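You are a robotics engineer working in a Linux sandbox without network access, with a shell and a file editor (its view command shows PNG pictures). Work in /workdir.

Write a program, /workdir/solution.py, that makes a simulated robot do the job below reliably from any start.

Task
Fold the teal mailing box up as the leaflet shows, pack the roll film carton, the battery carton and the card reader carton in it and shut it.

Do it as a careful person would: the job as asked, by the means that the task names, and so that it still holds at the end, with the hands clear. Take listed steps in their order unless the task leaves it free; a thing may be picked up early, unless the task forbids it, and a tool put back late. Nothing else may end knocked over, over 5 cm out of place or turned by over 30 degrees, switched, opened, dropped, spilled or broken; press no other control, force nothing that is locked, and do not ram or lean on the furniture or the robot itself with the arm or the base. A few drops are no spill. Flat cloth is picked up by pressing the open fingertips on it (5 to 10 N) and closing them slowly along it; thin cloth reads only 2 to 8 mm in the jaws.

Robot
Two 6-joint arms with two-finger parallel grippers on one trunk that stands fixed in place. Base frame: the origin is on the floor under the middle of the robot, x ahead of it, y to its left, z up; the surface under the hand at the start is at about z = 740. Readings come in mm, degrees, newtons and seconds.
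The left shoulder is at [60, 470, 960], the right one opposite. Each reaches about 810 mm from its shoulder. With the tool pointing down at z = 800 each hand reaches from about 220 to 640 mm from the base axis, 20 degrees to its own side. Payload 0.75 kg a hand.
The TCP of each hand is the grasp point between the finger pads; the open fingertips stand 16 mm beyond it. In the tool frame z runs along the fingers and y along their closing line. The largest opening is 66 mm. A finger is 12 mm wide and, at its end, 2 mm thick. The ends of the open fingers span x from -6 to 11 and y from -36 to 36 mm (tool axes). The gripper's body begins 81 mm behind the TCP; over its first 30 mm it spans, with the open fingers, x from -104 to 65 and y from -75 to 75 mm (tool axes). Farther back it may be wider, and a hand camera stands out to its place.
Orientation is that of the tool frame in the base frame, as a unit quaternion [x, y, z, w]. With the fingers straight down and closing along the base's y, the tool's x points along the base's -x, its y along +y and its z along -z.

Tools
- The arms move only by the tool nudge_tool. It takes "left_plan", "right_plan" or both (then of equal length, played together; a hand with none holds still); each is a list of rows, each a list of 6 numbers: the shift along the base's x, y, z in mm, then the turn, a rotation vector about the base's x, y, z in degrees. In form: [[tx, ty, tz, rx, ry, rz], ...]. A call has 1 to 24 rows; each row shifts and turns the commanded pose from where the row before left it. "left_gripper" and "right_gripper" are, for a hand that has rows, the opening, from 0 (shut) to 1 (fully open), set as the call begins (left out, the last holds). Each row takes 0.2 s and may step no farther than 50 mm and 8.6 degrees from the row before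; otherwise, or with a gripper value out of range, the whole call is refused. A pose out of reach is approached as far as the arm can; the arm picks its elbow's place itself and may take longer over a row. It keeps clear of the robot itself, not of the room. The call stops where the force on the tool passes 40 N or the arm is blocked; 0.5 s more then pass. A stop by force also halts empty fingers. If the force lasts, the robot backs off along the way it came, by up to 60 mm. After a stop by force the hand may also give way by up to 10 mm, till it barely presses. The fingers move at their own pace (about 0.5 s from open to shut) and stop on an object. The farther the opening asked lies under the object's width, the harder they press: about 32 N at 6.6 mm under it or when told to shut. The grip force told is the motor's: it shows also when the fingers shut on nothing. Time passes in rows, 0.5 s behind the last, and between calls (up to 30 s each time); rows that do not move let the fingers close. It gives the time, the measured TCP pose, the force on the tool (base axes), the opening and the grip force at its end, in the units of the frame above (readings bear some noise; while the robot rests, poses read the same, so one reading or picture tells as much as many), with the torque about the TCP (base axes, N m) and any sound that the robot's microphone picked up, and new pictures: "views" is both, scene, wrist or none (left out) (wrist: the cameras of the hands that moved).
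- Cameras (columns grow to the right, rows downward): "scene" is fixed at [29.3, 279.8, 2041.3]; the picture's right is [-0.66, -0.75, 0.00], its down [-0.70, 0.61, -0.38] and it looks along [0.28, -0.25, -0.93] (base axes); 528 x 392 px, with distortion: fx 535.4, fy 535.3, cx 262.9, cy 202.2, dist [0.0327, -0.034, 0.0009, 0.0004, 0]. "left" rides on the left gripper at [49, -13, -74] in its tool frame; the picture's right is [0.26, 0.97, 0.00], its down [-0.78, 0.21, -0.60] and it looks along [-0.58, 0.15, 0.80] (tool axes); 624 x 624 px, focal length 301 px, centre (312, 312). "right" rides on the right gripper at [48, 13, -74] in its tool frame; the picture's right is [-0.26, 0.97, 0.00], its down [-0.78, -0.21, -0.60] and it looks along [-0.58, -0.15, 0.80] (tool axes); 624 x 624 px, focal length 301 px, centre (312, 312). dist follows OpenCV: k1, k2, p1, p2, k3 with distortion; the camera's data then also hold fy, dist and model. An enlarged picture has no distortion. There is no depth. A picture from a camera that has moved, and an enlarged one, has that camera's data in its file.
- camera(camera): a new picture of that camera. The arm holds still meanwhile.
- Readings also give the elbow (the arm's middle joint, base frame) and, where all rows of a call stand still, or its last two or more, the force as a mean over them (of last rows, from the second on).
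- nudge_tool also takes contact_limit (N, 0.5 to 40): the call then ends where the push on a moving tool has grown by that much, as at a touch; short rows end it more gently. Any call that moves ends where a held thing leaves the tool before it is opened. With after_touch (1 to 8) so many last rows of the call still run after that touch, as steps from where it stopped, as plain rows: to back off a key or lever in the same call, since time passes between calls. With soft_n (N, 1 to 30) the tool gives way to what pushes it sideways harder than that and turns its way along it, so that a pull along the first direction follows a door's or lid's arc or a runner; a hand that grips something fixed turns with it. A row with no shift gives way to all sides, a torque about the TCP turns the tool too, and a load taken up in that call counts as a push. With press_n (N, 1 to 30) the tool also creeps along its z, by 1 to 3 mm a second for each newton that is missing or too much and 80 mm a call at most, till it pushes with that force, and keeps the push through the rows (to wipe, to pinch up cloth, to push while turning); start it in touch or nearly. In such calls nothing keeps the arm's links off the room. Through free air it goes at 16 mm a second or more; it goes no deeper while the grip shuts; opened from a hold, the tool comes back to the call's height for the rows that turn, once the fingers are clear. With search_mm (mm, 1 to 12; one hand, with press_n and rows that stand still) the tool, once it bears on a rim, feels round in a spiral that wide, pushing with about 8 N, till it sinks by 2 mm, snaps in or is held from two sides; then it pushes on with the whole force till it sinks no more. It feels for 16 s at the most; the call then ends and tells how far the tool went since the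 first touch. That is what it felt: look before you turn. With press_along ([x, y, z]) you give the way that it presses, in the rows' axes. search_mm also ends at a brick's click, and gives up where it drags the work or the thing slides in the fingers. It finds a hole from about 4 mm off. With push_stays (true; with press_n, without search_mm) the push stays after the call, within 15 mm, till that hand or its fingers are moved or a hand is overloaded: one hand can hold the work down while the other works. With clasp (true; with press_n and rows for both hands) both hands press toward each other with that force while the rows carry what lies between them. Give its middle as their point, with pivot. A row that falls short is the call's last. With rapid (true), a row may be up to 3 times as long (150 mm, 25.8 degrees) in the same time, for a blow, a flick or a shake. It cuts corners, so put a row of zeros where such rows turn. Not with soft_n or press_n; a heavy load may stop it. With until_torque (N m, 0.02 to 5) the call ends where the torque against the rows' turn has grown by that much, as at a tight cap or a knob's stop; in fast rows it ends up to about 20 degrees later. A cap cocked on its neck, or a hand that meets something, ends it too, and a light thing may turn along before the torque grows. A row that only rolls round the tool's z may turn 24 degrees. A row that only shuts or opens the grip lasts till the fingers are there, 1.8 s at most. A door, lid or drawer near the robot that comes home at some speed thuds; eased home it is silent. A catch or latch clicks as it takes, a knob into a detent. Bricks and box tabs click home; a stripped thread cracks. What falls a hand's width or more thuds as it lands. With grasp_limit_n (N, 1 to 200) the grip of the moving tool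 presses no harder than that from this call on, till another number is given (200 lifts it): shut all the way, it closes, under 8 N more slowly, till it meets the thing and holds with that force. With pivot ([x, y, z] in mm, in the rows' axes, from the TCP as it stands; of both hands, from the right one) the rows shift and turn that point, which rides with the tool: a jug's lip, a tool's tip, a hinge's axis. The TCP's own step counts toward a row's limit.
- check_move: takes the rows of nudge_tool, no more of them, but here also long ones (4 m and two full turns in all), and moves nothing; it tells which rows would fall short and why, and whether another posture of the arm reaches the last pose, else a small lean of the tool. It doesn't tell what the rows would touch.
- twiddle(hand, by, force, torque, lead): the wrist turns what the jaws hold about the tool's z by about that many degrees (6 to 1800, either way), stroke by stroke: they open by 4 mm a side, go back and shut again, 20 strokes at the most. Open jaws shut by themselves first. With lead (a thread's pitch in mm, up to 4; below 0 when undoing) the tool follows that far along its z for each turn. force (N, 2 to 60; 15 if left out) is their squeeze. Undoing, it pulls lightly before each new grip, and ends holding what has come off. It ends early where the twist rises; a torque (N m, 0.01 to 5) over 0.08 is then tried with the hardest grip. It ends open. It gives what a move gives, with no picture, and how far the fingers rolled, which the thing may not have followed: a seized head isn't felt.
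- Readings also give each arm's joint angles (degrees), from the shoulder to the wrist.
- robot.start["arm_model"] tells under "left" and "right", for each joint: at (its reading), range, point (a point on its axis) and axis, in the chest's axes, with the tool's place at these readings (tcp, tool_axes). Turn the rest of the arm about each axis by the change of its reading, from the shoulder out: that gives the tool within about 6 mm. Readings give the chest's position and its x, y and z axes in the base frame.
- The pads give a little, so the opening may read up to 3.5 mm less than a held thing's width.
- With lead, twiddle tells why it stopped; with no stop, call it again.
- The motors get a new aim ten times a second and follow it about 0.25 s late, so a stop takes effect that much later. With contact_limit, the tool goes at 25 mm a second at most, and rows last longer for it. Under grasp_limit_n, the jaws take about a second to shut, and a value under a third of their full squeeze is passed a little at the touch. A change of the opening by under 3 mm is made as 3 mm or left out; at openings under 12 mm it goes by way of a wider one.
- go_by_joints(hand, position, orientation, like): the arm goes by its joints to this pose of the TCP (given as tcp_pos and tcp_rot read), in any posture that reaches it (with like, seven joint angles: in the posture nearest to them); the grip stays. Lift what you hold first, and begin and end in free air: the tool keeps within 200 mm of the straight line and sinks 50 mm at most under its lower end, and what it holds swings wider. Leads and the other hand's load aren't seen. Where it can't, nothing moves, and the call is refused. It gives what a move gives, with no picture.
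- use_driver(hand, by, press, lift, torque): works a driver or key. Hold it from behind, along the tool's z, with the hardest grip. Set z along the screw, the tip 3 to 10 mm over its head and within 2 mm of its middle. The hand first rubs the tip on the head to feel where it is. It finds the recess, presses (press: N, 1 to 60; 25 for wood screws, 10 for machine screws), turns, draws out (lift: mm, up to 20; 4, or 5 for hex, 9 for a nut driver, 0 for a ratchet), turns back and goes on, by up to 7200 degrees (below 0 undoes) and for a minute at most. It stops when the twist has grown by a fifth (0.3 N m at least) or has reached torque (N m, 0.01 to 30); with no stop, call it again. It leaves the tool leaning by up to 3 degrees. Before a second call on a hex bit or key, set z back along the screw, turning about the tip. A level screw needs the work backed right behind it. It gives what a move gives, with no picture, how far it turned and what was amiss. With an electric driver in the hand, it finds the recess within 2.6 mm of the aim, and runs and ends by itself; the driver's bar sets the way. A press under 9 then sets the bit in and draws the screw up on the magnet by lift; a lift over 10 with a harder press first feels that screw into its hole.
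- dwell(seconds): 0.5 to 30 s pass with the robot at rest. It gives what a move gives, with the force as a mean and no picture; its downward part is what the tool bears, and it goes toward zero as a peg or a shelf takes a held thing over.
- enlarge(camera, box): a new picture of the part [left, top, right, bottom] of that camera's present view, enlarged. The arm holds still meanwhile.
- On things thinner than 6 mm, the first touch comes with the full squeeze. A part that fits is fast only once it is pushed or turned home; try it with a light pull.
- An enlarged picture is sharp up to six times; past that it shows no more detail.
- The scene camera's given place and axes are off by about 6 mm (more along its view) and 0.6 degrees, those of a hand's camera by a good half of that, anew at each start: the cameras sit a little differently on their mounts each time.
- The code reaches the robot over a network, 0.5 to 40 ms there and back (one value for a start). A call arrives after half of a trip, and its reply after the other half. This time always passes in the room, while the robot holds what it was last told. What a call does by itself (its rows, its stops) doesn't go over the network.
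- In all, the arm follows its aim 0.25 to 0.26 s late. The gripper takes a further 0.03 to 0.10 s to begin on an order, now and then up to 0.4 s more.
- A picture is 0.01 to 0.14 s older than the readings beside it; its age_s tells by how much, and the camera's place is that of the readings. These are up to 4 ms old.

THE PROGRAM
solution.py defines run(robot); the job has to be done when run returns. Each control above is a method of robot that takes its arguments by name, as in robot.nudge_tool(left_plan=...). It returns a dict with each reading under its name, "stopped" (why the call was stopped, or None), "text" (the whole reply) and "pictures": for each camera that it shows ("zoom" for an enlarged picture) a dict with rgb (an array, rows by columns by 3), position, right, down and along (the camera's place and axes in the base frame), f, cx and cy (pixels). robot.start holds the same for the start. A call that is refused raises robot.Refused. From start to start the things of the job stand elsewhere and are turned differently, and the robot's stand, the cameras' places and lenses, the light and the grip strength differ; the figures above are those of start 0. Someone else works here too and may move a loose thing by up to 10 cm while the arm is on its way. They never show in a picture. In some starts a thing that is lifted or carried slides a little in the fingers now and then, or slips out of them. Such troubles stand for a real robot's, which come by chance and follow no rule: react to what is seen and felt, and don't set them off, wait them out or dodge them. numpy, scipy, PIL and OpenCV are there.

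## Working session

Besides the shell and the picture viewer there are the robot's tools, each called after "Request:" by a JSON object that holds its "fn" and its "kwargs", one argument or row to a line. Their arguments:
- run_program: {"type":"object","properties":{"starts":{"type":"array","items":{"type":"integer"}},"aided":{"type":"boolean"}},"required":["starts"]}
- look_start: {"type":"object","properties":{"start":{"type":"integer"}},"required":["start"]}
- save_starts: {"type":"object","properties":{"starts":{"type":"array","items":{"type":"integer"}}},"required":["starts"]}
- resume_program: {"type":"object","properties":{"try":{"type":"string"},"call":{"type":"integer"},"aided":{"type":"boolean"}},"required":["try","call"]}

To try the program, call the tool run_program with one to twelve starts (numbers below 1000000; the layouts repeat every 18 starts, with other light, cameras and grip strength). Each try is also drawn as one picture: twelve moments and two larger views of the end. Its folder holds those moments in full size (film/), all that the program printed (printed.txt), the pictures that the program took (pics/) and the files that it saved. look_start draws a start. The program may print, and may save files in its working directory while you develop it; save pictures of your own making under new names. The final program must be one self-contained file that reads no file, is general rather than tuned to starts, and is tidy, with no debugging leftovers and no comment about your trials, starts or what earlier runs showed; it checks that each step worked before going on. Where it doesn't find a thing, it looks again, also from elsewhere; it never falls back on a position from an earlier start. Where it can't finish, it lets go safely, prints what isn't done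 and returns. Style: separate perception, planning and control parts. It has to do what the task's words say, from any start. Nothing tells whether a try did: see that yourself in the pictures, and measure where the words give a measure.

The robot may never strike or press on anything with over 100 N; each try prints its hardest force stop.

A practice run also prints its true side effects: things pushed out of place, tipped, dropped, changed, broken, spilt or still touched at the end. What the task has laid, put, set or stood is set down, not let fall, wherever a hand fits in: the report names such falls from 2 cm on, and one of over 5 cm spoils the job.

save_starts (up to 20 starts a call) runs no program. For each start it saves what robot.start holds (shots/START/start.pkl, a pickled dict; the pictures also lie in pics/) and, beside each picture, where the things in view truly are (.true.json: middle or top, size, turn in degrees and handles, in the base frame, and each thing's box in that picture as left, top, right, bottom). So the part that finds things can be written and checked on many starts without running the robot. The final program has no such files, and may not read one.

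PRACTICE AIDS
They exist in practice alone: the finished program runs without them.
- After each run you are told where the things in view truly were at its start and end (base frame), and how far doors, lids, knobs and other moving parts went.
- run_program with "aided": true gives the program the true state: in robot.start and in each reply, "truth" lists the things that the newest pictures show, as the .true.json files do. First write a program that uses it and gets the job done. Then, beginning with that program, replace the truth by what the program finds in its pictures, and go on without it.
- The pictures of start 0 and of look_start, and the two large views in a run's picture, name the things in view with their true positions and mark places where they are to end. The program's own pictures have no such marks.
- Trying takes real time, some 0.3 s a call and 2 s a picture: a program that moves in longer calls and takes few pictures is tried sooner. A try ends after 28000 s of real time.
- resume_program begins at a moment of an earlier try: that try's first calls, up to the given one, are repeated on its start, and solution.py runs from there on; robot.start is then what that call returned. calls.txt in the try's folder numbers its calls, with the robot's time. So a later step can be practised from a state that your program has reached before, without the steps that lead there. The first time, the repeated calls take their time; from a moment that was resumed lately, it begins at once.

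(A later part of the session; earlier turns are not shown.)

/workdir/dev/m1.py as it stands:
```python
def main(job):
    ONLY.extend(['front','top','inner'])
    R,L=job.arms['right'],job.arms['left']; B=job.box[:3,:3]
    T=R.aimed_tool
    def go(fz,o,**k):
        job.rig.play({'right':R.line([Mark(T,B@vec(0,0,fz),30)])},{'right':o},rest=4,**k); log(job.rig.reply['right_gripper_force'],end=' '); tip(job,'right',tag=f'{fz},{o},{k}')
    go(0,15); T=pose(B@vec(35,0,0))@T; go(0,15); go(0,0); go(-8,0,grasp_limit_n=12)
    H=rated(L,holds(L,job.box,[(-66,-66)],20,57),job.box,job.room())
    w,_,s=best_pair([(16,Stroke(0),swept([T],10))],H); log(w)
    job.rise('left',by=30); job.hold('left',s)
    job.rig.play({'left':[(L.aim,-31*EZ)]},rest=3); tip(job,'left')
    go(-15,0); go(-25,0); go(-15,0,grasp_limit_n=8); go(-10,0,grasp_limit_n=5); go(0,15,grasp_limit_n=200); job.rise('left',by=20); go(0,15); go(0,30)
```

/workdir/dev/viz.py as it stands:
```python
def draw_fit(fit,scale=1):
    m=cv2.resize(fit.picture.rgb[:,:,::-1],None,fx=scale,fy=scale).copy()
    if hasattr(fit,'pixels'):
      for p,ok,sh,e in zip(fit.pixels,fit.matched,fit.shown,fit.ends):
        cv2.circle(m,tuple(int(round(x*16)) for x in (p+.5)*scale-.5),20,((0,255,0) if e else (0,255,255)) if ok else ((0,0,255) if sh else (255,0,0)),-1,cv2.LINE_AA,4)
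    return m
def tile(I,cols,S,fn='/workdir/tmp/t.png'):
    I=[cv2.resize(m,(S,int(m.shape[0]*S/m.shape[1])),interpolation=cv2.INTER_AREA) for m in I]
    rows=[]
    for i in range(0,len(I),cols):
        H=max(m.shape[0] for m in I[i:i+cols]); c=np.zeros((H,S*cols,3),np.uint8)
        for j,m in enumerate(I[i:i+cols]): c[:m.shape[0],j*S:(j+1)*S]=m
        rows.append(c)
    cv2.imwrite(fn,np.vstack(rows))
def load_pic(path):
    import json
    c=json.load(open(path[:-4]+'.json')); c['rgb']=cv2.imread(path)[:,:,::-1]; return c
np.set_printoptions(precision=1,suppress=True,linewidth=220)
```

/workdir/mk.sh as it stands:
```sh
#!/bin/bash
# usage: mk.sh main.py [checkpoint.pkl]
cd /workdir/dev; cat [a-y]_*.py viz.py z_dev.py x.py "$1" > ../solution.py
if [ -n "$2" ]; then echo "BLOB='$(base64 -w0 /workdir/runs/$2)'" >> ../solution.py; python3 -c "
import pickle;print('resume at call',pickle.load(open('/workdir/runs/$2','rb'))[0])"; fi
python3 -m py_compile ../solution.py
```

```bash
cd /workdir && cat dev/g_rig.py dev/j_work.py dev/x.py dev/z_dev.py
```

```text
class Trouble(Exception):
    """A step could not be done."""


NO_PUSH = np.zeros(3)


class Mark:
    """A pose that the tool is to pass, the force (N) it is to push with there, the speed (mm/s) of the way
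    and, if the fingers are to move, their opening (mm) for the way."""

    def __init__(self, tool, push=NO_PUSH, speed=150.0, opening=None):
        self.tool, self.push, self.speed, self.opening = tool, np.asarray(push, float), speed, opening

    def seen_from(self, frame):
        return Mark(frame @ self.tool, frame[:3, :3] @ self.push, self.speed, self.opening)


class Arm:
    """One arm's state. Its paths list, for each row of 0.2 s, the true joint angles and the tool's push."""

    SAG = vec(0, 0.203, 0.088, 0.705, 0.6, 0)
    REST = vec(0, 0.147, 0.086, 0, 0, 0)
    FRICTION = vec(0.138, 0.57, 0.076, 0.106, 0.238, 0.168)
    LOAD_FRICTION = vec(0, 0.084, 0.102, 0, 0, 0)
    GIVE = vec(0.25, 0.21, 0.14, 0.8, 0.48, 2.0)

    def __init__(self, hand):
        self.hand = hand
        self.told = Kinematics(hand)
        self.model = ArmModel(hand)
        self.readings = self.sent = self.wanted = None
        self.heading, self.strain, self.adrift = np.ones(6), np.zeros(6), True
        self.opening, self.force, self.push = 66.0, np.zeros(3), np.zeros(3)

    def update(self, reply):
        q = np.delete(reply[self.hand + "_joint angles"], 2)
        told = pose(reply[self.hand + "_tcp_pos"], Rotation.from_quat(reply[self.hand + "_tcp_rot"]).as_matrix())
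        finer = self.told.solve(told, q)
        self.readings = (finer + q) / 2 if finer is not None and np.abs(finer - q).max() < 0.5 else q
        self.opening, self.force = reply[self.hand + "_opening"], np.array(reply[self.hand + "_force"])

    def reset(self):
        """After a stop the robot aims at about where it is."""
        self.wanted, self.strain, self.heading, self.adrift = self.readings, np.zeros(6), np.zeros(6), True
        self.sent = self.command(self.joints, NO_PUSH)

    @property
    def stance(self):
        return self.aim, self.push

    @property
    def kin(self):
        return self.model.kin

    @property
    def joints(self):
        return self.readings + self.model.offset

    @property
    def aim(self):
        return self.wanted + self.model.offset

    @property
    def tool(self):
        return self.kin.forward(self.joints)

    @property
    def aimed_tool(self):
        return self.kin.forward(self.aim)

    def command(self, joints, push):
        """The joint command that brings the soft joints to these angles, against weight and friction,
        while the tool pushes with this force."""
        wanted = joints - self.model.offset
        strain = self.GIVE * (push @ self.told.jacobian(wanted)[:3]) / 1000
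        step = wanted + strain - self.wanted - self.strain
        self.heading = np.where(np.abs(step) > 0.004, np.sign(step), self.heading)
        self.wanted, self.strain, self.push = wanted, strain, push
        load = self.told.weight_torques(wanted)
        drag = self.FRICTION + self.LOAD_FRICTION * np.abs(load)
        return wanted + strain - self.SAG * load - self.REST + self.heading * drag

    def rows(self, path):
        rows = []
        for joints, push in path:
            command = self.command(joints, push)
            a, b = self.told.forward(self.sent), self.told.forward(command)
            row = np.r_[b[:3, 3] - a[:3, 3], rotvec(b[:3, :3] @ a[:3, :3].T)]
            excess = max(np.linalg.norm(row[:3]) / 49.5, np.linalg.norm(row[3:]) / 8.5)
            if excess > 1:
                row /= excess
                command = self.told.solve(pose(a[:3, 3] + row[:3], turn(row[3:]) @ a[:3, :3]), command)
            rows.append(row.tolist())
            self.sent = command
        return rows

    def line(self, marks, start=None):
        """A path along straight lines through these marks."""
        q, push = start or self.stance
        a, path = self.kin.forward(q), []
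        for mark in marks:
            b = mark.tool
            steps = max(np.linalg.norm(b[:3, 3] - a[:3, 3]) / (0.2 * mark.speed), np.linalg.norm(mark.push - push) / 13,
                        np.linalg.norm(rotvec(b[:3, :3] @ a[:3, :3].T)) / min(6.0, 2.0 + 0.04 * mark.speed), 0.5)
            steps = int(np.ceil(steps - 0.05))
            for s in np.arange(1, steps + 1) / steps:
                q = self.kin.solve(blend(a, b, s), q)
                if self.kin.margin(q) < 1:
                    raise Trouble(f"the {self.hand} hand can't reach {b[:3, 3].round()}")
                path.append((q, push + s * (mark.push - push)))
            a, push = b, mark.push
        return path

    def swing(self, goal, start=None):
        """A path that is straight in the joints."""
        start = self.aim if start is None else start
        poses = [self.kin.forward(start + s * (goal - start)) for s in np.linspace(0, 1, 13)]
        steps = max(max(np.linalg.norm(b[:3, 3] - a[:3, 3]) / 36, np.linalg.norm(rotvec(b @ inverse(a))) / 7)
                    for a, b in zip(poses, poses[1:])) * 12
        steps = int(max(steps, np.abs(goal - start).max() / 10)) + 1
        return [(start + (goal - start) * (i + 1) / steps, NO_PUSH) for i in range(steps)]


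class Rig:
    """Talks to the robot."""

    def __init__(self, robot):
        self.robot = robot
        self.arms = {hand: Arm(hand) for hand in HANDS}
        self.note(robot.start)

    def note(self, reply):
        self.reply = reply
        for arm in self.arms.values():
            if arm.hand + "_tcp_pos" in reply:
                arm.update(reply)
        return reply

    def call(self, name, **arguments):
        return self.note(getattr(self.robot, name)(**arguments))

    def jump(self, hand, joints):
        """Goes by the joints, which also makes the commanded pose known."""
        arm = self.arms[hand]
        arm.wanted = arm.readings
        command = arm.command(joints, NO_PUSH)
        goal = arm.told.forward(command)
        self.call("go_by_joints", hand=hand, position=goal[:3, 3].tolist(),
                  orientation=Rotation.from_matrix(goal[:3, :3]).as_quat().tolist(),
                  like=np.insert(command, 2, 0).tolist())
        arm.sent, arm.adrift = command, False

    def play(self, paths, openings=None, rest=0, carrying=False, **options):
        """Plays the hands' paths together, with the fingers set to these openings (mm) as they begin."""
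        openings = openings or {}
        paths = {hand: list(paths.get(hand) or [self.arms[hand].stance]) for hand in {**paths, **openings}}
        length, first = max(map(len, paths.values())) + rest, 0
        while first < length:
            arguments = dict(options)
            for hand, path in paths.items():
                path += [path[-1]] * (length - len(path))
                arguments[hand + "_plan"] = self.arms[hand].rows(path[first:first + 24])
                if hand in openings:
                    arguments[hand + "_gripper"] = min(openings[hand] / 66.0, 1.0)
            reply = self.call("nudge_tool", **arguments)
            reason = reply["stopped"] or ("a pose was out of reach" if "short by" in reply["text"] else None)
            if not reason:
                first += 24
                continue
            for hand, arm in self.arms.items():
                paths.setdefault(hand, [arm.stance])
                arm.reset()
            if carrying or "left the tool" not in reason:
                raise Trouble("a move was cut short: " + reason)
            first += int(re.search(r"row (\d+)", reason + " row 1").group(1))

    def picture(self, camera):
        return Picture(self.call("camera", camera=camera)["pictures"][camera])

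    def close_up(self, camera_pose, points):
        """The scene camera's enlarged picture of these points."""
        whole = self.robot.start["pictures"]["scene"]
        height, width = whole["rgb"].shape[:2]
        p = apply(inverse(camera_pose), points)
        pixels = p[:, :2] / p[:, 2:] * whole["f"] + (whole["cx"], whole["cy"])
        low = np.clip(pixels.min(0) - 6, 0, (width - 40, height - 40))
        high = np.clip(pixels.max(0) + 6, low + 40, (width, height))
        return Picture(self.call("enlarge", camera="scene", box=[int(v) for v in (*low, *high)])["pictures"]["zoom"])


class Work(Job):
    def room(self):
        return Room(self.box, self.angles)

    def other(self, hand):
        return HANDS[1 - HANDS.index(hand)]

    def reach(self, hand, stroke, *runs):
        """Brings a hand through free air to where a stroke begins."""
        self.travel(hand, stroke.marks(self.box, *runs)[0].tool, stroke.opening)

    def travel(self, hand, tool, opening):
        arm = self.arms[hand]
        if arm.adrift:
            self.rig.jump(hand, arm.aim)
        self.rig.play({hand: route(arm, tool, opening, self.room(), self.arms[self.other(hand)])}, {hand: opening})

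    def perform(self, hand, stroke, *runs, rest=0):
        for opening, marks in groupby(stroke.marks(self.box, *runs), lambda mark: mark.opening):
            self.rig.play({hand: self.arms[hand].line(marks)}, None if opening is None else {hand: opening}, rest)

    def rise(self, *hands, by=70):
        paths = {}
        for hand in hands:
            arm = self.arms[hand]
            here = arm.aimed_tool.copy()
            here[:2, 3] = arm.tool[:2, 3]
            paths[hand] = arm.line([Mark(here), Mark(pose(by * EZ) @ here)])
        self.rig.play(paths)

    def park(self, hand):
        arm = self.arms[hand]
        self.travel(hand, arm.kin.forward(parked(arm)), 0)

    def drag(self, goal):
        """Slides the card over the table under the fingertips of both hands."""
        for _ in range(3):
            shift = inverse(self.box) @ goal
            if np.linalg.norm(shift[:2, 3]) < 6 and abs(yaw_of(shift)) < 3:
                return
            steps = int((np.linalg.norm(shift[:2, 3]) + 2.5 * abs(yaw_of(shift))) / 15) + 1
            stages = [blend(self.box, goal, s) for s in np.linspace(0, 1, steps + 1)]
            choices = {hand: rated(arm, drags(arm, stages, self.angles), np.eye(4), self.room())
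                       for hand, arm in self.arms.items()}
            worth, *strokes = best_pair(*choices.values())
            if worth == -np.inf:
                raise Trouble("the hands can't slide the card")
            strokes = dict(zip(HANDS, strokes))
            for hand, stroke in strokes.items():
                stroke = stroke.seen_from(inverse(self.box))
                self.reach(hand, stroke)
                self.perform(hand, stroke, "press")
            paths = {hand: self.arms[hand].line(stroke.marks(np.eye(4), "slide")) for hand, stroke in strokes.items()}
            self.rig.play(paths, rest=1)
            for _ in range(3):
                lags = {hand: (arm.aimed_tool - arm.tool)[:3, 3] * (1, 1, 0) for hand, arm in self.arms.items()}
                log('lags',lags)
                if max(map(np.linalg.norm, lags.values())) < 3:
                    break
                self.rig.play({hand: [(arm.aim, arm.push + 0.7 * lags[hand])] for hand, arm in self.arms.items()}, rest=1)
            self.box = goal
            self.rise(*HANDS)
            self.look(slack=(10, 4), reaches=(40, 20, 10, 5, 4))

    def team(self, work, *helps):
        """The working hand, its stroke, and the other hand's stroke for each of its jobs. Each argument gives
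        the strokes that an arm has to choose from."""
        best, room = (-np.inf,), self.room()
        for hand, arm in self.arms.items():
            helper = self.arms[self.other(hand)]
            choices = rated(arm, work(arm), self.box, room)
            if choices:
                worth, *strokes = best_team(choices, *(rated(helper, job(helper), self.box, room) for job in helps))
                best = max(best, (worth, hand, *strokes), key=lambda choice: choice[0])
        if best[0] == -np.inf:
            raise Trouble("no way for the hands to share the work")
        log('team', best[1], round(best[0], 1))
        return best[1:]

    def holding(self, spots, force=26):
        return lambda arm: holds(arm, self.box, spots, force)

    def hold(self, hand, stroke):
        self.reach(hand, stroke)
        self.perform(hand, stroke)
        tip(self, hand, tag='hold')

    def get_under(self, hand, stroke):
        arm = self.arms[hand]
        self.reach(hand, stroke)
        free = arm.opening
        for attempt in range(4):
            self.perform(hand, stroke, "scoop", rest=1)
            tip(self, hand, tag='scoop')
            if attempt and arm.opening > free + 0.6:
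                return
            self.perform(hand, stroke, "back")
        raise Trouble("the finger doesn't get under the card")

    def fold_side(self, name):
        spots = [(0, -45), (0, 45), (40 if name == "sideL" else -40, -45)]
        hand, stroke, holding = self.team(lambda arm: scoops(self.angles, name, 53.3, (0, -25, 25, -45, 45), 150), self.holding(spots))
        self.hold(self.other(hand), holding)
        self.get_under(hand, stroke)
        self.perform(hand, stroke, "fold", rest=1)
        tip(self, hand, tag='fold')
        self.perform(hand, stroke, "ease")
        self.angles[name] = 68
        self.rise(*HANDS)
        self.look(**{name: 15})

    def push_over(self, name, pushes, spots, rests_at):
        hand, stroke, holding = self.team(lambda arm: pushes(arm, self.box, self.angles, name), self.holding(spots, 20))
        self.hold(self.other(hand), holding)
        self.reach(hand, stroke)
        tip(self, hand, tag='start')
        self.perform(hand, stroke, "fold", rest=1)
        tip(self, hand, tag='fold')
        self.perform(hand, stroke, "ease")
        self.angles[name] = rests_at
        self.rise(*HANDS)
        log(tstr())

    def fold_ear(self, name):
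        end = -1 if name[3] == "F" else 1
        self.push_over(name, ear_pushes, [(0, -end * 45), (0, -end * 100), (0, end * 100), (0, end * 150)], 72)

    def stand_side(self, name):
        self.push_over(name, side_pushes, [(0, 100), (0, -100), (0, 160), (0, -150)], 68)

    def lift_inner(self):
        hand, stroke, holding = self.team(lambda arm: inner_scoops(self.angles), self.holding([(0, 20), (0, 40), (-30, 45), (30, 45)]))
        self.hold(self.other(hand), holding)
        self.reach(hand, stroke)
        self.perform(hand, stroke, "scoop")
        tip(self, hand, tag='scoop')
        stepwise(self, hand, stroke, "fold")
        self.perform(hand, stroke, "ease")
        self.angles.update(top=45, inner=5)
        self.rise(*HANDS)
        log(tstr())

    def roll_front(self):
        hand, stroke, holding, *presses = self.team(
            lambda arm: rolls(self.angles), self.holding([(0, 20), (0, 40), (-30, 45), (30, 45)]),
            *(lambda arm, name=name: ear_presses(self.angles, name) for name in ("earBL", "earBR")))
        helper = self.other(hand)
        self.hold(helper, holding)
        self.reach(hand, stroke)
        self.perform(hand, stroke, "tip"); tip(self,hand,tag='tipped')
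        self.angles.update(front=88, top=68, inner=10, earFL=110, earFR=110)
        self.rise(helper, by=30)
        for press in presses:
            self.reach(helper, press)
            self.perform(helper, press, "grip", "press")
            tip(self, helper, tag='press')
            self.perform(helper, press, "ease")
            self.rise(helper, by=30)
        self.hold(helper, holding)
        self.perform(hand, stroke, "roll"); tip(self,hand,tag='rolled')
        self.perform(hand, stroke, "pinch"); tip(self,hand,tag='pinched')
def now(name): return [t for n,t in truth().items() if SHORT.get(n)==name][0]['now']
def station(job,x,y,yaw): return flat_pose(x,y,yaw,job.box[2,3])
def stepwise(job,hand,stroke,run,pics=(),pt=None):
    a=job.arms[hand]
    for i,m in enumerate(stroke.marks(job.box,run)):
        job.rig.play({hand:a.line([m])},None if m.opening is None else {hand:m.opening},rest=1,**({'views':'wrist'} if i in pics else {})); tip(job,hand,pt if pt is not None else (3,0,16),tag=f'{run}{i}')
def mv(job,hand,marks,rest=1,**kw):
    job.rig.play({hand:job.arms[hand].line([m.seen_from(job.box) for m in marks])},rest=rest,**kw)
def where(job,h,pt): return apply(inverse(job.box)@job.arms[h].tool,pt)
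def cheat(job):
    for n,t in truth().items():
        if n in SHORT: job.angles[SHORT[n]]=t['now']
import pickle,time,base64,os
np.set_printoptions(precision=1,suppress=True,linewidth=220)
LOG=open('log.txt','w'); CALLS=[]; RIG=[None]
def log(*a): print(*a,file=LOG,flush=True)
def truth(): return {t['name'].replace('teal mailing box','').strip():t for t in RIG[0].reply.get('truth',[])}
SHORT={'left side':'sideL','right side':'sideR','left front ear':'earFL','right front ear':'earFR','left back ear':'earBL','right back ear':'earBR','front wall':'front','wall top':'top','inner wall':'inner','back wall':'back','lid':'lid','lid flap':'flap','left lid wing':'wingL','right lid wing':'wingR'}
def tstr():
    T=truth()
    return ('TRUE '+str(T['']['centre'])+str(T['']['yaw'])+'/'+str(T['']['tilt'])+' '+' '.join(f"{SHORT[n]}={t['now']:.0f}" for n,t in sorted(T.items()) if n in SHORT and abs(t['now'])>1.5 and (not ONLY or SHORT[n] in ONLY))) if '' in T else ''
def ncall(): return len(CALLS)+BASE[0]
BASE=[0]; ONLY=[]
def show(fit,name):
    _,b,a=fit.state()
    log(f'#{ncall()} fit {name} share {fit.share():.2f} n {fit.matched.sum()} box',b[:3,3],round(yaw_of(b),1),' '.join(f'{k}={v:.0f}' for k,v in a.items() if abs(v)>2),tstr())
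    os.makedirs('fits',exist_ok=True); cv2.imwrite(f'fits/{ncall():03d}_{name}.jpg',draw_fit(fit))
    pickle.dump((fit.start,fit.prior,CALLS[-1][2].get('pictures')),open(f'fits/{ncall():03d}_{name}.pkl','wb'))
_call=Rig.call
def call(self,name,**kw):
    r=_call(self,name,**kw); RIG[0]=self
    CALLS.append((name,kw,{k:(v if k!='pictures' else {c:{a:(b if a!='rgb' else cv2.imencode('.png',b)[1]) for a,b in p.items()} for c,p in v.items()}) for k,v in r.items()},{h:(a.sent,a.wanted,a.heading) for h,a in self.arms.items()}))
    known=('t:','left_','right_','chest','left joints','right joints')
    if name in('nudge_tool','go_by_joints','dwell'):
        for l in r['text'].split('\n'):
            if not l.startswith(known): log(f'#{ncall()} !!',l[:200])
    return r
Rig.call=call
def tip(job,h,pt=(3,0,16),tag=''):
    a=job.arms[h]; p=apply(inverse(job.box)@a.tool,pt); w=apply(inverse(job.box)@a.aimed_tool,pt)
    log(f'#{ncall()} {tag} {h} tip',p,'err',p-w,'F',a.force@job.box[:3,:3],'o',a.opening,tstr())
def checkpoint(job,name):
    r=job.rig.robot; rep=job.rig.reply; job.rig.robot=None; job.rig.reply=None
    st={k:v for k,v in job.__dict__.items() if k!='rig'}
    st['arms']={h:{**{k:v for k,v in a.__dict__.items() if k not in('model','told')},'errors':a.model.errors} for h,a in job.arms.items()}
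    scene=dict(r.start['pictures']['scene']) if not SCENE else SCENE[0]; scene=dict(scene); scene['rgb']=np.zeros(scene['rgb'].shape[:2]+(0,),'u1')
    pickle.dump((ncall(),st,scene),open(f'ck_{name}.pkl','wb')); job.rig.robot=r; job.rig.reply=rep
    log('CHECKPOINT',name,ncall())
SCENE=[]
def restore(robot,blob):
    n,st,scene=pickle.loads(base64.b64decode(blob)); BASE[0]=n; SCENE.append(scene)
    job=Work.__new__(Work); job.rig=Rig.__new__(Rig); job.rig.robot=robot; job.rig.arms={h:Arm(h) for h in HANDS}; job.rig.reply=robot.start
    robot.start.setdefault('pictures',{})['scene']=scene
    arms=st.pop('arms'); job.__dict__.update(st); job.arms=job.rig.arms
    for h,a in arms.items():
        job.arms[h].model=ArmModel(h,a.pop('errors')); job.arms[h].adrift=False; job.arms[h].__dict__.update(a)
    RIG[0]=job.rig
    return job
def run(robot):
    t=time.time()
    try: main(restore(robot,BLOB) if 'BLOB' in globals() else Work(robot))
    except Trouble as e: log('TROUBLE',e); print('TROUBLE',e)
    finally: pickle.dump(CALLS,open('log.pkl','wb')); log('real s',round(time.time()-t))
```

```bash
cd /workdir && cat dev/h_plan.py
```

```text
def facing(z, x):
    """Tool axes with the fingers along z and the tool's x as near to x as may be."""
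    z = unit(z)
    y = unit(np.cross(z, x))
    return np.stack([np.cross(y, z), y, z], 1)


def leaning(heading, lean, roll=0.0):
    """Tool axes: fingers down but tipped by `lean` toward the compass direction `heading`, the camera on the
    side they come from, then rolled about the fingers."""
    return turn(EZ * heading) @ turn(EY * -lean) @ np.diag([-1.0, 1, -1]) @ turn(EZ * roll)


def placed(point, axes, tool_point=(3, 0, 16)):
    """The tool pose with these axes that puts a point of the tool (the tip of the shut fingers) at a place."""
    return pose(np.asarray(point, float) - axes @ tool_point, axes)


READY = vec(30, 10, 100, 0, 60, 0)


def posture(arm, tool):
    """Joint angles for a tool pose with the wrist bent the usual way; None if there are none."""
    q = arm.kin.solve(tool, READY)
    if q is not None and q[4] < 0:
        q = np.r_[q[:3], wrap(q[3] + 180), -q[4], wrap(q[5] + 180)]
    if q is not None:
        q[3:] = wrap(q[3:])
    return q if arm.kin.margin(q) > 4 else None


def bearing(arm, point):
    return np.degrees(np.arctan2(*(np.asarray(point)[1::-1] - arm.kin.shoulder[1::-1])))


def parked(arm):
    point = vec(300, -480 * arm.kin.sign, 980)
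    return posture(arm, placed(point, leaning(bearing(arm, point), 0)))


def finger_section(opening, back):
    """Points on the fingers' surface at this distance behind their end, in the tool's frame."""
    low, high = -2 - 0.38 * min(back, 71), 8.5 + 0.176 * back + max(0, min(back, 66) - 54) * 0.57
    faces = 0.1 * back, 1.5 + min(0.435 * back, 15.5 + 0.176 * back)
    return np.array([(x, side * (opening / 2 + y), 16 - back)
                     for y in faces for x in np.linspace(low, high, 3) for side in (-1, 1)])


@lru_cache
def finger_points(opening):
    return np.concatenate([finger_section(opening, back) for back in (0, 4, 9, 14, 20, 27, 35, 44, 54, 66, 78)])


def block(xs, ys, zs, spacing=20):
    axes = [np.linspace(a, b, int(abs(b - a) / spacing) + 2) for a, b in (xs, ys, zs)]
    return np.stack(np.meshgrid(*axes), -1).reshape(-1, 3)


BODY = np.concatenate([block((-22, 20), (-76, 76), (-74, -100)), block((-110, -40), (-26, 26), (-90, -140)),
                       block((20, 63), (-25, 25), (-71, -90)), block((-25, 25), (-30, 30), (-110, -220))])


def hand_points(tool, opening):
    return apply(tool, np.concatenate([finger_points(opening), BODY]))


def survey_postures(arm, box):
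    """Postures from which the hand's camera sees the flat blank from many sides, one after the other."""
    middle = apply(box, (0, 50, 0))
    middle[:2] = np.clip(middle[:2], (280, -50), (400, 200))
    heading = bearing(arm, middle)
    postures = []
    for swing, lean, roll, height in ((0, 5, 0, 140), (-60, 30, 10, 105), (-60, 35, 80, 100), (0, 40, 130, 100),
                                      (60, 35, 50, 95), (50, 30, -50, 115), (0, 45, -120, 95), (0, 20, -70, 95)):
        axes = leaning(heading + swing, lean, roll + swing)
        sight = axes @ nominal_mount(arm.hand)[:3, 2]
        tip = middle + height * EZ - np.r_[unit(sight[:2]) * min(90, -height * np.hypot(*sight[:2]) / sight[2]), 0]
        for back in range(0, 200, 10):
            tool = placed(tip - back * vec(cosd(heading), sind(heading), 0), axes)
            tool[0, 3] -= max(0.0, hand_points(tool, 66)[:, 0].max() - 470)
            q = posture(arm, tool)
            if q is not None and 35 < q[2] < 150 and abs(q[3]) < 95 and 18 < q[4] < 115:
                postures.append(q)
                break
    return postures


def crease_frame(angles, name):
    """A frame on a crease, in the box's frame: x along the crease's axis, y the way the panel points at an
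    angle of zero, z the way it folds."""
    parent, point, axis, _ = PANELS[name]
    return panel_poses(angles)[parent] @ pose(point, np.stack([axis, np.cross(EZ, axis), EZ], 1))


def on_arc(frame, angle, radius, along=0.0, lift=0.0):
    """The point at this radius on a panel folded by this angle, `lift` off its middle plane toward its inside."""
    return apply(frame, (along, radius * cosd(angle) - lift * sind(angle), radius * sind(angle) + lift * cosd(angle)))


def lowest_tip(axes, opening=0.0, side=1):
    """The point of a finger's end that touches a level surface first."""
    slope = axes[2, 0]
    return vec(3.25 if abs(slope) < 0.03 else -2 if slope > 0 else 8.5, side * opening / 2, 16)


class Room:
    """What a hand has to keep clear of."""

    PLATE = vec(178, 0, 845)
    FAR, FAR_SLOPE = 490.0, 0.5
    RIGHT, RIGHT_HEIGHT = -60.0, 42.0

    def __init__(self, box, angles):
        self.table = box[2, 3]
        self.cards = [(inverse(box @ m), np.r_[PANELS[name][3].min(0), 0], np.r_[PANELS[name][3].max(0), CARD])
                      for name, m in panel_poses(angles).items()]

    def to_card(self, points):
        nearest = np.inf
        for back, low, high in self.cards:
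            p = apply(back, points)
            nearest = min(nearest, np.linalg.norm(np.maximum(np.maximum(low - p, p - high), 0), axis=1).min())
        return nearest

    def clearance(self, tools, opening, working=True):
        """The least distance (mm) of a hand at these poses. Working fingers may touch the table and the card."""
        fingers, body = (np.concatenate([apply(tool, part) for tool in tools]) for part in (finger_points(opening), BODY))
        x, y, z = np.concatenate([fingers, body]).T
        free = body if working else np.concatenate([fingers, body])
        height = z - self.table
        return min(np.maximum(x - self.PLATE[0], z - self.PLATE[2]).min(),
                   np.maximum(self.FAR + self.FAR_SLOPE * height - x, self.RIGHT - y).min(),
                   np.maximum(y - self.RIGHT, height - self.RIGHT_HEIGHT).min() if not working else np.inf,
                   free[:, 2].min() - self.table, self.to_card(free) - 4)


def slack(arm, tools):
    """How many degrees the arm keeps from its joints' ends, from a stretched elbow and from a straight wrist."""
    q, least = posture(arm, tools[0]), np.inf
    for tool in tools:
        q = None if q is None else arm.kin.solve(tool, q)
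        if q is None:
            return -99.0
        least = min(least, arm.kin.margin(q) - 3, q[2] - 27, q[4] - 10, 110 - abs(q[3]))
    return least


def swept(tools, opening):
    return cKDTree(np.concatenate([hand_points(tool, opening) for tool in tools]))


def gap(first, second):
    """The least distance between the spaces that two hands sweep."""
    small, large = sorted((first, second), key=lambda tree: tree.n)
    return min(large.query(small.data, distance_upper_bound=40)[0].min(), 40.0)


class Stroke:
    """A way for one hand to do something: an opening (mm) and named runs of marks in the box's frame.
    `cost` tells how much less it is liked than others."""

    def __init__(self, opening, cost=0.0, **runs):
        self.opening, self.cost, self.runs = opening, cost, runs

    def marks(self, box, *names):
        return [mark.seen_from(box) for name in names or self.runs for mark in self.runs[name]]

    def seen_from(self, frame):
        return Stroke(self.opening, self.cost, **{name: self.marks(frame, name) for name in self.runs})

    def tools(self, box):
        kept = []
        for mark in self.marks(box):
            if all(np.abs(mark.tool - tool).max() > 14 or np.abs(mark.tool - tool)[:3, :3].max() > 0.15 for tool in kept):
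                kept.append(mark.tool)
        return kept


ENOUGH = 16.0


def rated(arm, strokes, box, room):
    """Those of the strokes that can be done, each with the least of its margins and the space it sweeps."""
    found = []
    for stroke in strokes:
        tools = stroke.tools(box)
        margin = min(slack(arm, tools), ENOUGH)
        if margin > 0:
            descent = np.concatenate([apply(tools[0], finger_points(stroke.opening)) + z * EZ for z in range(0, 41, 8)])
            margin = min(margin, room.clearance(tools, stroke.opening), 3 * (room.to_card(descent) - 3))
        if margin > 0:
            found.append((margin, stroke, swept(tools, stroke.opening)))
    return found


def best_pair(first, second):
    """Of two hands' rated strokes, the two that go together best, and their worth."""
    def worth(a, b, apart=np.inf):
        margin = min(a[0], b[0], apart - 12)
        return margin - a[1].cost - b[1].cost if margin > 0 else -np.inf

    best = -np.inf, None, None
    for a, b in sorted(product(first, second), key=lambda pair: -worth(*pair)):
        if worth(a, b) <= best[0]:
            break
        best = max(best, (worth(a, b, gap(a[2], b[2])), a[1], b[1]), key=lambda choice: choice[0])
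    return best


def best_team(work, *helps):
    """The rated stroke of one hand that goes best with each of several jobs of the other hand.
    Gives its worth, the stroke and the other hand's strokes."""
    best = -np.inf,
    for choice in sorted(work, key=lambda choice: choice[1].cost - choice[0]):
        if choice[0] - choice[1].cost <= best[0]:
            break
        pairs = [best_pair([choice], job) for job in helps]
        best = max(best, (min(pair[0] for pair in pairs), choice[1], *(pair[2] for pair in pairs)), key=lambda team: team[0])
    return best


def route(arm, goal, opening, room, other):
    """A clear path in free air from where the arm is aimed to a tool pose, which it comes down on."""
    end = posture(arm, goal)
    if end is None:
        raise Trouble(f"the {arm.hand} hand can't reach {goal[:3, 3].round()}")
    width, best = max(opening, round(arm.opening)), (-np.inf, None)
    for back, height in product((0, 50, 110, 200), (50, 100, 150, 220, 290)):
        over = []
        for tool in (arm.aimed_tool, goal):
            rise = pose((0, 0, max(room.table + height - apply(tool, (3, 0, 16))[2], 0))) @ tool
            over.append([rise, pose(back * unit(vec(0, -arm.kin.sign, 0))) @ rise])
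        try:
            up = arm.line([Mark(tool) for tool in over[0]], (arm.aim, NO_PUSH))
            down = arm.line([Mark(tool) for tool in over[1]], (end, NO_PUSH))[::-1]
        except Trouble:
            continue
        across = arm.swing(down[0][0], up[-1][0])
        tools = [arm.kin.forward(q) for q in np.linspace(up[-1][0], down[0][0], 2 * len(across) + 1)]
        margin = min(room.clearance(tools, width, working=False) - 4, gap(swept(tools, width), swept([other.tool], round(other.opening))) - 8,
                     min(q[4] for q, _ in up + down) - 6, 12)
        if margin > best[0]:
            best = margin, up + across + down[1:] + [(end, NO_PUSH)]
        if margin >= 12:
            break
    if best[0] < -2:
        raise Trouble(f"the {arm.hand} hand finds no clear way")
    return [step for step, before in zip(best[1], [None] + best[1])
            if before is None or np.abs(step[0] - before[0]).max() > 1e-3]


def holds(arm, box, spots, force, height=CARD):
    """Strokes that press the shut fingers on the card at one of these spots."""
    for rank, spot in enumerate(spots):
        for axes, lean in natural_axes(arm, box, (*spot, 0), (0, 10, 20, 28, 36, 44, 52), swings=(0, 25, 50)):
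            over, on = (placed((*spot, z), axes, lowest_tip(axes)) for z in (height + 12, height))
            yield Stroke(0, 1.5 * rank + lean / 20, press=[Mark(over), Mark(on, speed=40), Mark(on, -force * EZ)])


def drags(arm, stages, angles, force=9):
    """Strokes, in the base frame, that press a fingertip on the card and slide it through these poses."""
    box = stages[0]
    own = -arm.kin.sign * np.sign(box[1, 1])
    spots = [(0, 100), (0, 160), (0, 45)] if own > 0 else [(0, -45), (0, -100)]
    for stroke in holds(arm, box, spots, force):
        last = stroke.runs["press"][-1]
        way = [(stage @ last.tool)[:3, 3] for stage in stages]
        pull = 0.8 * force * unit(way[-1] - way[0] + 1e-6)
        yield Stroke(0, stroke.cost, press=stroke.marks(box),
                     slide=[Mark(stage @ last.tool, last.push + pull) for stage in stages])


def normal_at(frame, angle):
    return frame[:3, :3] @ (0, -sind(angle), cosd(angle))


def radial_at(frame, angle):
    return frame[:3, :3] @ (0, cosd(angle), sind(angle))


class Scoop:
    """Open jaws across a crease, with the inner face of the outer finger behind the panel's free edge."""

    OPENING = 56

    def __init__(self, frame, length, along, lean, side, tilt=11):
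        self.frame, self.length, self.along = frame, length, along
        self.axes = frame[:3, :3] @ turn(EX * -tilt) @ turn(EY * lean) @ np.diag([-side, side, -1.0])
        self.tip = lowest_tip(self.axes, self.OPENING, side)

    def at(self, angle, radius, lift=-CARD / 2):
        return placed(on_arc(self.frame, angle, radius, self.along, lift), self.axes, self.tip)

    def bearing_on(self, angle, squeeze):
        """On the edge of the panel at this angle, pushing toward the crease and against the crease's spring."""
        return Mark(self.at(angle, self.length), 220 / self.length * normal_at(self.frame, angle)
                    - squeeze * radial_at(self.frame, angle))

    def runs(self):
        """`scoop` lifts the edge by friction. If it slides off, it leaves a gap that the finger gets into the
        next time; `back` leads there."""
        inward = -self.frame[:3, 1]
        beside, against = self.at(0, self.length + 5, -2.5), self.at(0, self.length, -2.5)
        top = 22 + 750 / self.length
        return dict(scoop=[Mark(self.at(0, self.length + 7, 12)), Mark(beside, speed=50)] + [Mark(beside, -12 * EZ)] * 2
                    + [Mark(against, -14 * EZ + force * inward) for force in (8, 18, 18)]
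                    + [Mark(against, -3 * EZ + 13 * inward)]
                    + [self.bearing_on(top * s, 12 - 2 * s) for s in (0.1, 0.25, 0.42, 0.6, 0.8, 1)],
                    back=[Mark(self.at(top, self.length + 18), speed=100)])


def scoop_choices(frame, length, places):
    for (rank, along), lean, side in product(enumerate(places), (0, 12, -12, 25, -25), (1, -1)):
        yield Scoop(frame, length, along, lean, side), 1.5 * rank + (abs(lean) < 5)


def scoops(angles, name, length, places, deepest):
    """Strokes that fold a panel up from the table, press its crease and let it come back."""
    for scoop, cost in scoop_choices(crease_frame(angles, name), length, places):
        grip = length - 10
        yield Stroke(scoop.OPENING, cost, **scoop.runs(),
                     fold=[scoop.bearing_on(a, 7) for a in (48, 60)]
                     + [Mark(scoop.at(a, grip)) for a in np.arange(72, deepest + 1, 11)],
                     ease=[Mark(scoop.at(a, grip)) for a in np.arange(deepest - 18, 35, -18)])


def on_inner_wall(front, top, inner, radius, along=0.0):
    """A point on the outer face of the inner wall with the three creases at these angles, the way into
    that face, and the way along it toward its end."""
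    m = panel_poses(dict(front=front, top=top, inner=inner))["inner"]
    return apply(m, (along, PANELS["inner"][1][1] - radius, 0)), m[:3, 2], -m[:3, 1]


def inner_scoops(angles):
    """Strokes that buckle the inner wall up by its end and begin the crease between it and the front wall."""
    for scoop, cost in scoop_choices(crease_frame(angles, "front"), 111.7, (0, -15, 15)):
        def at(front, top, inner):
            point, into, outward = on_inner_wall(front, top, inner, 52.1, -scoop.along)
            return Mark(placed(point, scoop.axes, scoop.tip), 4 * into - 8 * outward, 80)

        yield Stroke(scoop.OPENING, cost, **scoop.runs(), fold=[at(5, 38, 17), at(0, 60, 17), at(0, 80, 17), at(0, 105, 17)],
                     ease=[Mark(placed((-scoop.along, y, z), scoop.axes, scoop.tip)) for y, z in ((-135, 58), (-178, 62))])


def rolls(angles):
    """Strokes in which one finger stands the front wall up and tips the inner wall over the ears (`tip`), and later
    rolls it down while the other finger comes down outside the front wall, till the two pinch the walls together."""
    edge = on_inner_wall(angles["front"], angles["top"], angles["inner"], 55)[0]
    for lean, side, tilt in product((0, 12, -12, 24, -24), (1, -1), (15, 24)):
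        def at(y, z, push=(0, 0), opening=64):
            axes = turn(EX * (tilt if opening == 64 else 4 + (tilt - 4) * opening / 64)) @ turn(EY * lean) @ np.diag([-side, side, -1.0])
            return Mark(placed((0, y, z), axes, lowest_tip(axes, max(opening, 9), side)), (0, *push), 70, opening)

        start = at(edge[1] - 14, max(edge[2] - 22, 64 * sind(tilt) + 8))
        arc = [at(-71.5 - 65 * cosd(a), 65 * sind(a), (5 * sind(a), 5 * cosd(a))) for a in range(30, 106, 15)
               if 65 * sind(a) > edge[2] - 30]
        yield Stroke(64, abs(lean) / 12 + (tilt > 20),
                     tip=[start, *arc, at(-42, 68, (6, -3)), at(-30, 69, (6, -4)), at(-38, 65, (2, -7))],
                     roll=[at(-33, 56, (3, -9)), at(-31, 46, (3, -9)), at(-33, 34, (1, -8), 48), at(-40, 21, (0, -8), 38),
                           at(-46, 12, (0, -3), 30)],
                     pinch=[at(-63, 10, opening=0)] * 3,
                     ease=[at(-48, 10, opening=40), at(-42, 40, opening=50), at(-40, 80, opening=50)])


def touching(axes, point, normal, depth):
    """The tool pose in which the shut fingers, `depth` mm behind their end, push on a point along a normal."""
    section = finger_section(0, depth)
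    middle = section.mean(0)
    return placed(point - normal * ((section - middle) @ axes.T @ normal).max(), axes, middle)


def natural_axes(arm, box, point, leans, rolls=(90, -90, 0, 180), swings=(0, 25)):
    """Tool axes, in the box's frame, that suit an arm at a point of the box, each with its lean."""
    for swing, lean, roll in product(swings, leans, rolls):
        if lean or not swing:
            yield box[:3, :3].T @ leaning(bearing(arm, apply(box, point)) + swing * arm.kin.sign, lean, roll), lean


def ear_pushes(arm, box, angles, name, deepest=145):
    """Strokes that swing an ear round its crease, far enough to stay, and let it come back. They push low and
    far out on the ear, since a push elsewhere tips the side wall instead."""
    frame = crease_frame(angles, name)
    upward = np.sign(PANELS[name][3][0, 0] * PANELS[name][2][0])
    for axes, lean in natural_axes(arm, box, on_arc(frame, 0, 0, 110 * upward), (10, 20, 30, 40), range(0, 360, 45),
                                   (-25, 0, 25, 50, 75)):
        def at(angle, lift=-CARD / 2):
            normal = unit(normal_at(frame, angle) * (1, 1, 0))
            point = on_arc(frame, angle, np.interp(angle, (30, 90), (55, 44)), 109 * upward)
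            return Mark(touching(axes, point + lift * normal, normal, 6), speed=80)

        upper = apply(inverse(frame) @ at(0).tool, finger_section(0, 34))
        lever, overhang = upper[:, 1].min(), upper[:, 2].max()
        if lever > 38 and overhang < 30:
            yield Stroke(0, max(52 - lever, 0) / 2 + max(overhang - 15, 0) / 2,
                         fold=[at(0, -overhang - 13)] + [at(a) for a in np.linspace(0, deepest, 11)],
                         ease=[at(a) for a in range(deepest - 25, 35, -22)])


def side_pushes(arm, box, angles, name, deepest=102, places=(0,)):
    """Strokes that push a side wall upright by its upper edge and let it come back."""
    frame = crease_frame(angles, name)
    inward = -frame[:3, 1]
    for rank, place in enumerate(places):
        for axes, lean in natural_axes(arm, box, on_arc(frame, 90, 53), (0, 10, 20, 30, 40), range(0, 360, 45), (0, 25, 50)):
            def at(angle, lift=-CARD / 2):
                return Mark(touching(axes, on_arc(frame, angle, 53) + lift * inward + place * EY, inward, 22), speed=80)

            overhang = max(0.0, -axes[:, 2] @ inward)
            yield Stroke(0, 2 * rank + lean / 10 + 30 * overhang,
                         fold=[at(angles[name], -14), at(angles[name]), at(80), at(deepest)], ease=[at(60)])


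def ear_presses(angles, name):
    """Strokes that pinch an ear and press it down on the base, which stands its side wall upright."""
    side = PANELS[name][0]
    x, y = np.sign(PANELS[name][3][0])

    def spot(angle):
        return apply(panel_poses({**angles, side: angle})[name], (x * 120, y * 116, CARD / 2))

    across = unit(panel_poses({**angles, side: 85})[name][:3, 2] * (1, 1, 0))
    across *= np.sign(across[1])
    for lean, tilt, flip in product((0, 14, -14, 28, -28), (0, 10), (1, -1)):
        along = np.cross(across, EZ)
        axes = turn(along * -tilt) @ turn(across * lean) @ np.stack([-flip * along, flip * across, -EZ], 1)
        start = spot(angles[side])
        yield Stroke(26, abs(lean) / 14 + tilt / 5,
                     grip=[Mark(placed(start + 28 * EZ, axes)), Mark(placed(start, axes), speed=80)]
                     + [Mark(placed(start, axes), opening=0)] * 3,
                     press=[Mark(placed(spot(a), axes), -force * EZ, 60) for a, force in ((82, 6), (93, 11), (93, 11))],
                     ease=[Mark(placed(spot(86), axes), speed=60), Mark(placed(spot(86), axes), opening=26)])
```

```bash
cd /workdir && sed -i "s/log(job.rig.reply\['right_gripper_force'\],end=' ')/log(job.rig.reply['right_gripper_force'])/" dev/m1.py && ./mk.sh m1.py 027_start5/ck_pinched.pkl
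```

```text
resume at call 177
```

Request:
{"fn": "resume_program", "kwargs": {
  "try": "027_start5",
  "call": 177,
  "aided": true
}}

```text
start 5: the program ran to its end; ended at 455 s after 17 calls; force stops 0; side effects: none; picture: runs/031_start5/film.png
truly, at the start (base frame, mm): teal mailing box middle [352.0, 77.0, 741.0], turned -2.0 degrees; roll film carton middle [536.0, -252.0, 762.0], turned 82.0 degrees; teal mailing box inside top [352.0, 79.0, 743.0], turned -2.0 degrees; battery carton middle [453.0, -230.0, 759.0], turned 73.0 degrees; card reader carton middle [369.0, -217.0, 758.0], turned 81.0 degrees; teal mailing box front wall middle [348.0, -21.0, 741.0], turned to -0.0 degrees (shut 90.0, open 0.0); teal mailing box wall top middle [347.0, -51.0, 741.0], turned to -0.0 degrees (shut 90.0, open 0.0); teal mailing box left side middle [239.0, 82.0, 741.0], turned to -0.0 degrees (shut 90.0, open 0.0); teal mailing box right side middle [465.0, 73.0, 741.0], turned to -0.0 degrees (shut 90.0, open 0.0); teal mailing box back wall middle [356.0, 176.0, 741.0], turned to -0.0 degrees (shut 90.0, open 0.0); teal mailing box inner wall middle [345.0, -80.0, 741.0], turned to -0.0 degrees (shut 90.0, open 0.0); teal mailing box left front ear middle [235.0, -15.0, 741.0], turned to -0.0 degrees (shut 90.0, open 0.0); teal mailing box right front ear middle [461.0, -25.0, 741.0], turned to -0.0 degrees (shut 90.0, open 0.0); teal mailing box left back ear middle [243.0, 180.0, 741.0], turned to 0.0 degrees (shut 90.0, open 0.0); teal mailing box right back ear middle [469.0, 170.0, 741.0], turned to 0.0 degrees (shut 90.0, open 0.0); mail order leaflet middle [633.0, 101.0, 873.0], turned -103.0 degrees
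truly, at the end (base frame, mm): teal mailing box middle [314.0, 110.0, 742.0], turned -7.0 degrees; roll film carton middle [536.0, -252.0, 762.0], turned 82.0 degrees; teal mailing box inside top [314.0, 112.0, 743.0], turned -7.0 degrees; battery carton middle [453.0, -230.0, 759.0], turned 73.0 degrees; card reader carton middle [369.0, -217.0, 758.0], turned 81.0 degrees; teal mailing box front wall middle [305.0, 39.0, 768.0], turned to 89.5 degrees (shut 90.0, open 0.0); teal mailing box inner wall middle [306.0, 46.0, 768.0], turned to 90.0 degrees (shut 90.0, open 0.0); teal mailing box wall top middle [306.0, 42.0, 795.0], turned to 89.2 degrees (shut 90.0, open 0.0); teal mailing box right side middle [400.0, 99.0, 768.0], turned to 89.2 degrees (shut 90.0, open 0.0); teal mailing box right back ear middle [382.0, 179.0, 768.0], turned to 73.2 degrees (shut 90.0, open 0.0); teal mailing box left back ear middle [265.0, 195.0, 768.0], turned to 70.8 degrees (shut 90.0, open 0.0); teal mailing box back wall middle [327.0, 207.0, 742.0], turned to -0.0 degrees (shut 90.0, open 0.0); teal mailing box lid middle [338.0, 300.0, 741.0], turned to 0.0 degrees (shut 90.0, open 0.0); teal mailing box right lid wing middle [440.0, 290.0, 742.0], turned to 0.3 degrees (shut 90.0, open 0.0); teal mailing box left lid wing middle [238.0, 316.0, 742.0], turned to 0.4 degrees (shut 90.0, open 0.0); mail order work board middle [453.0, -233.0, 744.0], turned 78.0 degrees
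truly, parts that move: teal mailing box front wall turns from 90 (shut) to 0 (open) degrees: -0 at the start, -0 to 90.5 on the way, 89.5 at the end; teal mailing box wall top turns from 90 (shut) to 0 (open) degrees: -0 at the start, -0 to 89.4 on the way, 89.2 at the end; teal mailing box left side turns from 90 (shut) to 0 (open) degrees: -0 at the start, -0 to 89.2 on the way, 89.2 at the end; teal mailing box right side turns from 90 (shut) to 0 (open) degrees: -0 at the start, -0 to 89.2 on the way, 89.2 at the end; teal mailing box back wall turns from 90 (shut) to 0 (open) degrees: -0 at the start, -1.2 to 0.2 on the way, -0 at the end; teal mailing box inner wall turns from 90 (shut) to 0 (open) degrees: -0 at the start, -0 to 115.5 on the way, 90 at the end; teal mailing box left front ear turns from 90 (shut) to 0 (open) degrees: -0 at the start, -0 to -0 on the way, -0 at the end; teal mailing box right front ear turns from 90 (shut) to 0 (open) degrees: -0 at the start, -0 to -0 on the way, -0 at the end
```

```bash
cd /workdir && ls runs | tail -2 && cut -c1-250 runs/031_start5/log.txt
```

```text
030_start5
031_start5
1.5
#178 0,15,{} right tip [ -2.3 -65.6  10.6] err [-2.5  1.9  0.9] F [0.5 0.2 2.8] o 15.6 TRUE [308.0, 110.0, 741.0]-7.0/0 front=90 inner=108 top=67
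1.4
#179 0,15,{} right tip [ 27.1 -65.   11.7] err [-8.2  2.5  2. ] F [ -8.3 -12.5   2.5] o 16.0 TRUE [311.0, 111.0, 741.0]-6.0/0 front=90 inner=112 top=63
21.1
#180 0,0,{} right tip [ 27.4 -64.5  11.8] err [-7.9  3.   2.1] F [ -9.9 -15.4   3.5] o 8.8 TRUE [311.0, 111.0, 741.0]-6.0/0 front=90 inner=116 top=64
13.1
#181 -8,0,{'grasp_limit_n': 12} right tip [ 27.5 -64.9  11.6] err [-7.7  2.6  1.9] F [-1.2  5.9 13.9] o 9.0 TRUE [311.0, 111.0, 741.0]-6.0/0 front=90 inner=115 top=64
14.705260937082244
#185 hold left tip [-64.  -66.7  59.2] err [ 2.2 -0.6  2.2] F [-0.2 -0.4 17.6] o 0.0 TRUE [313.0, 111.0, 743.0]-7.0/1 front=90 inner=110 top=70
#186 !! heard: click, click
#186  left tip [-63.8 -65.6  57.8] err [2.4 0.5 0.8] F [ 0.4  0.2 26.8] o 0.0 TRUE [313.0, 110.0, 742.0]-7.0/1 front=90 inner=100 top=81
13.2
#187 -15,0,{} right tip [ 29.1 -65.9   9.5] err [-6.1  1.6 -0.2] F [-1.8  2.1 14.7] o 9.0 TRUE [313.0, 110.0, 742.0]-7.0/0 front=90 inner=97 top=84
13.4
#188 -25,0,{} right tip [ 29.  -66.1   8.9] err [-6.3  1.4 -0.8] F [ 0.8  7.6 21.9] o 9.2 TRUE [313.0, 110.0, 742.0]-7.0/0 front=90 inner=93 top=88
7.0
#189 -15,0,{'grasp_limit_n': 8} right tip [ 28.5 -66.3   5.5] err [-6.7  1.2 -4.2] F [-3.5 -1.1 -2.6] o 9.6 TRUE [314.0, 110.0, 742.0]-7.0/0 front=90 inner=92 top=89
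4.5
#190 -10,0,{'grasp_limit_n': 5} right tip [ 28.6 -66.2   5.5] err [-6.6  1.3 -4.2] F [ 0.1 10.  -3.7] o 9.6 TRUE [314.0, 110.0, 742.0]-7.0/0 front=90 inner=91 top=89
0.1
#191 0,15,{'grasp_limit_n': 200} right tip [ 35.4 -66.9   9.8] err [0.1 0.6 0.1] F [ 1.1  2.7 -5.2] o 14.6 TRUE [314.0, 110.0, 742.0]-7.0/0 front=90 inner=90 top=89
0.0
#193 0,15,{} right tip [ 35.7 -66.2  11. ] err [0.4 1.2 1.3] F [ 3.4  6.7 -5.2] o 14.6 TRUE [314.0, 110.0, 742.0]-7.0/0 front=90 inner=90 top=89
0.0
#194 0,30,{} right tip [ 36.6 -65.8  11.8] err [1.3 1.7 2.1] F [ 2.2  5.5 -4.3] o 29.6 TRUE [314.0, 110.0, 742.0]-7.0/0 front=90 inner=90 top=89
real s 61
```

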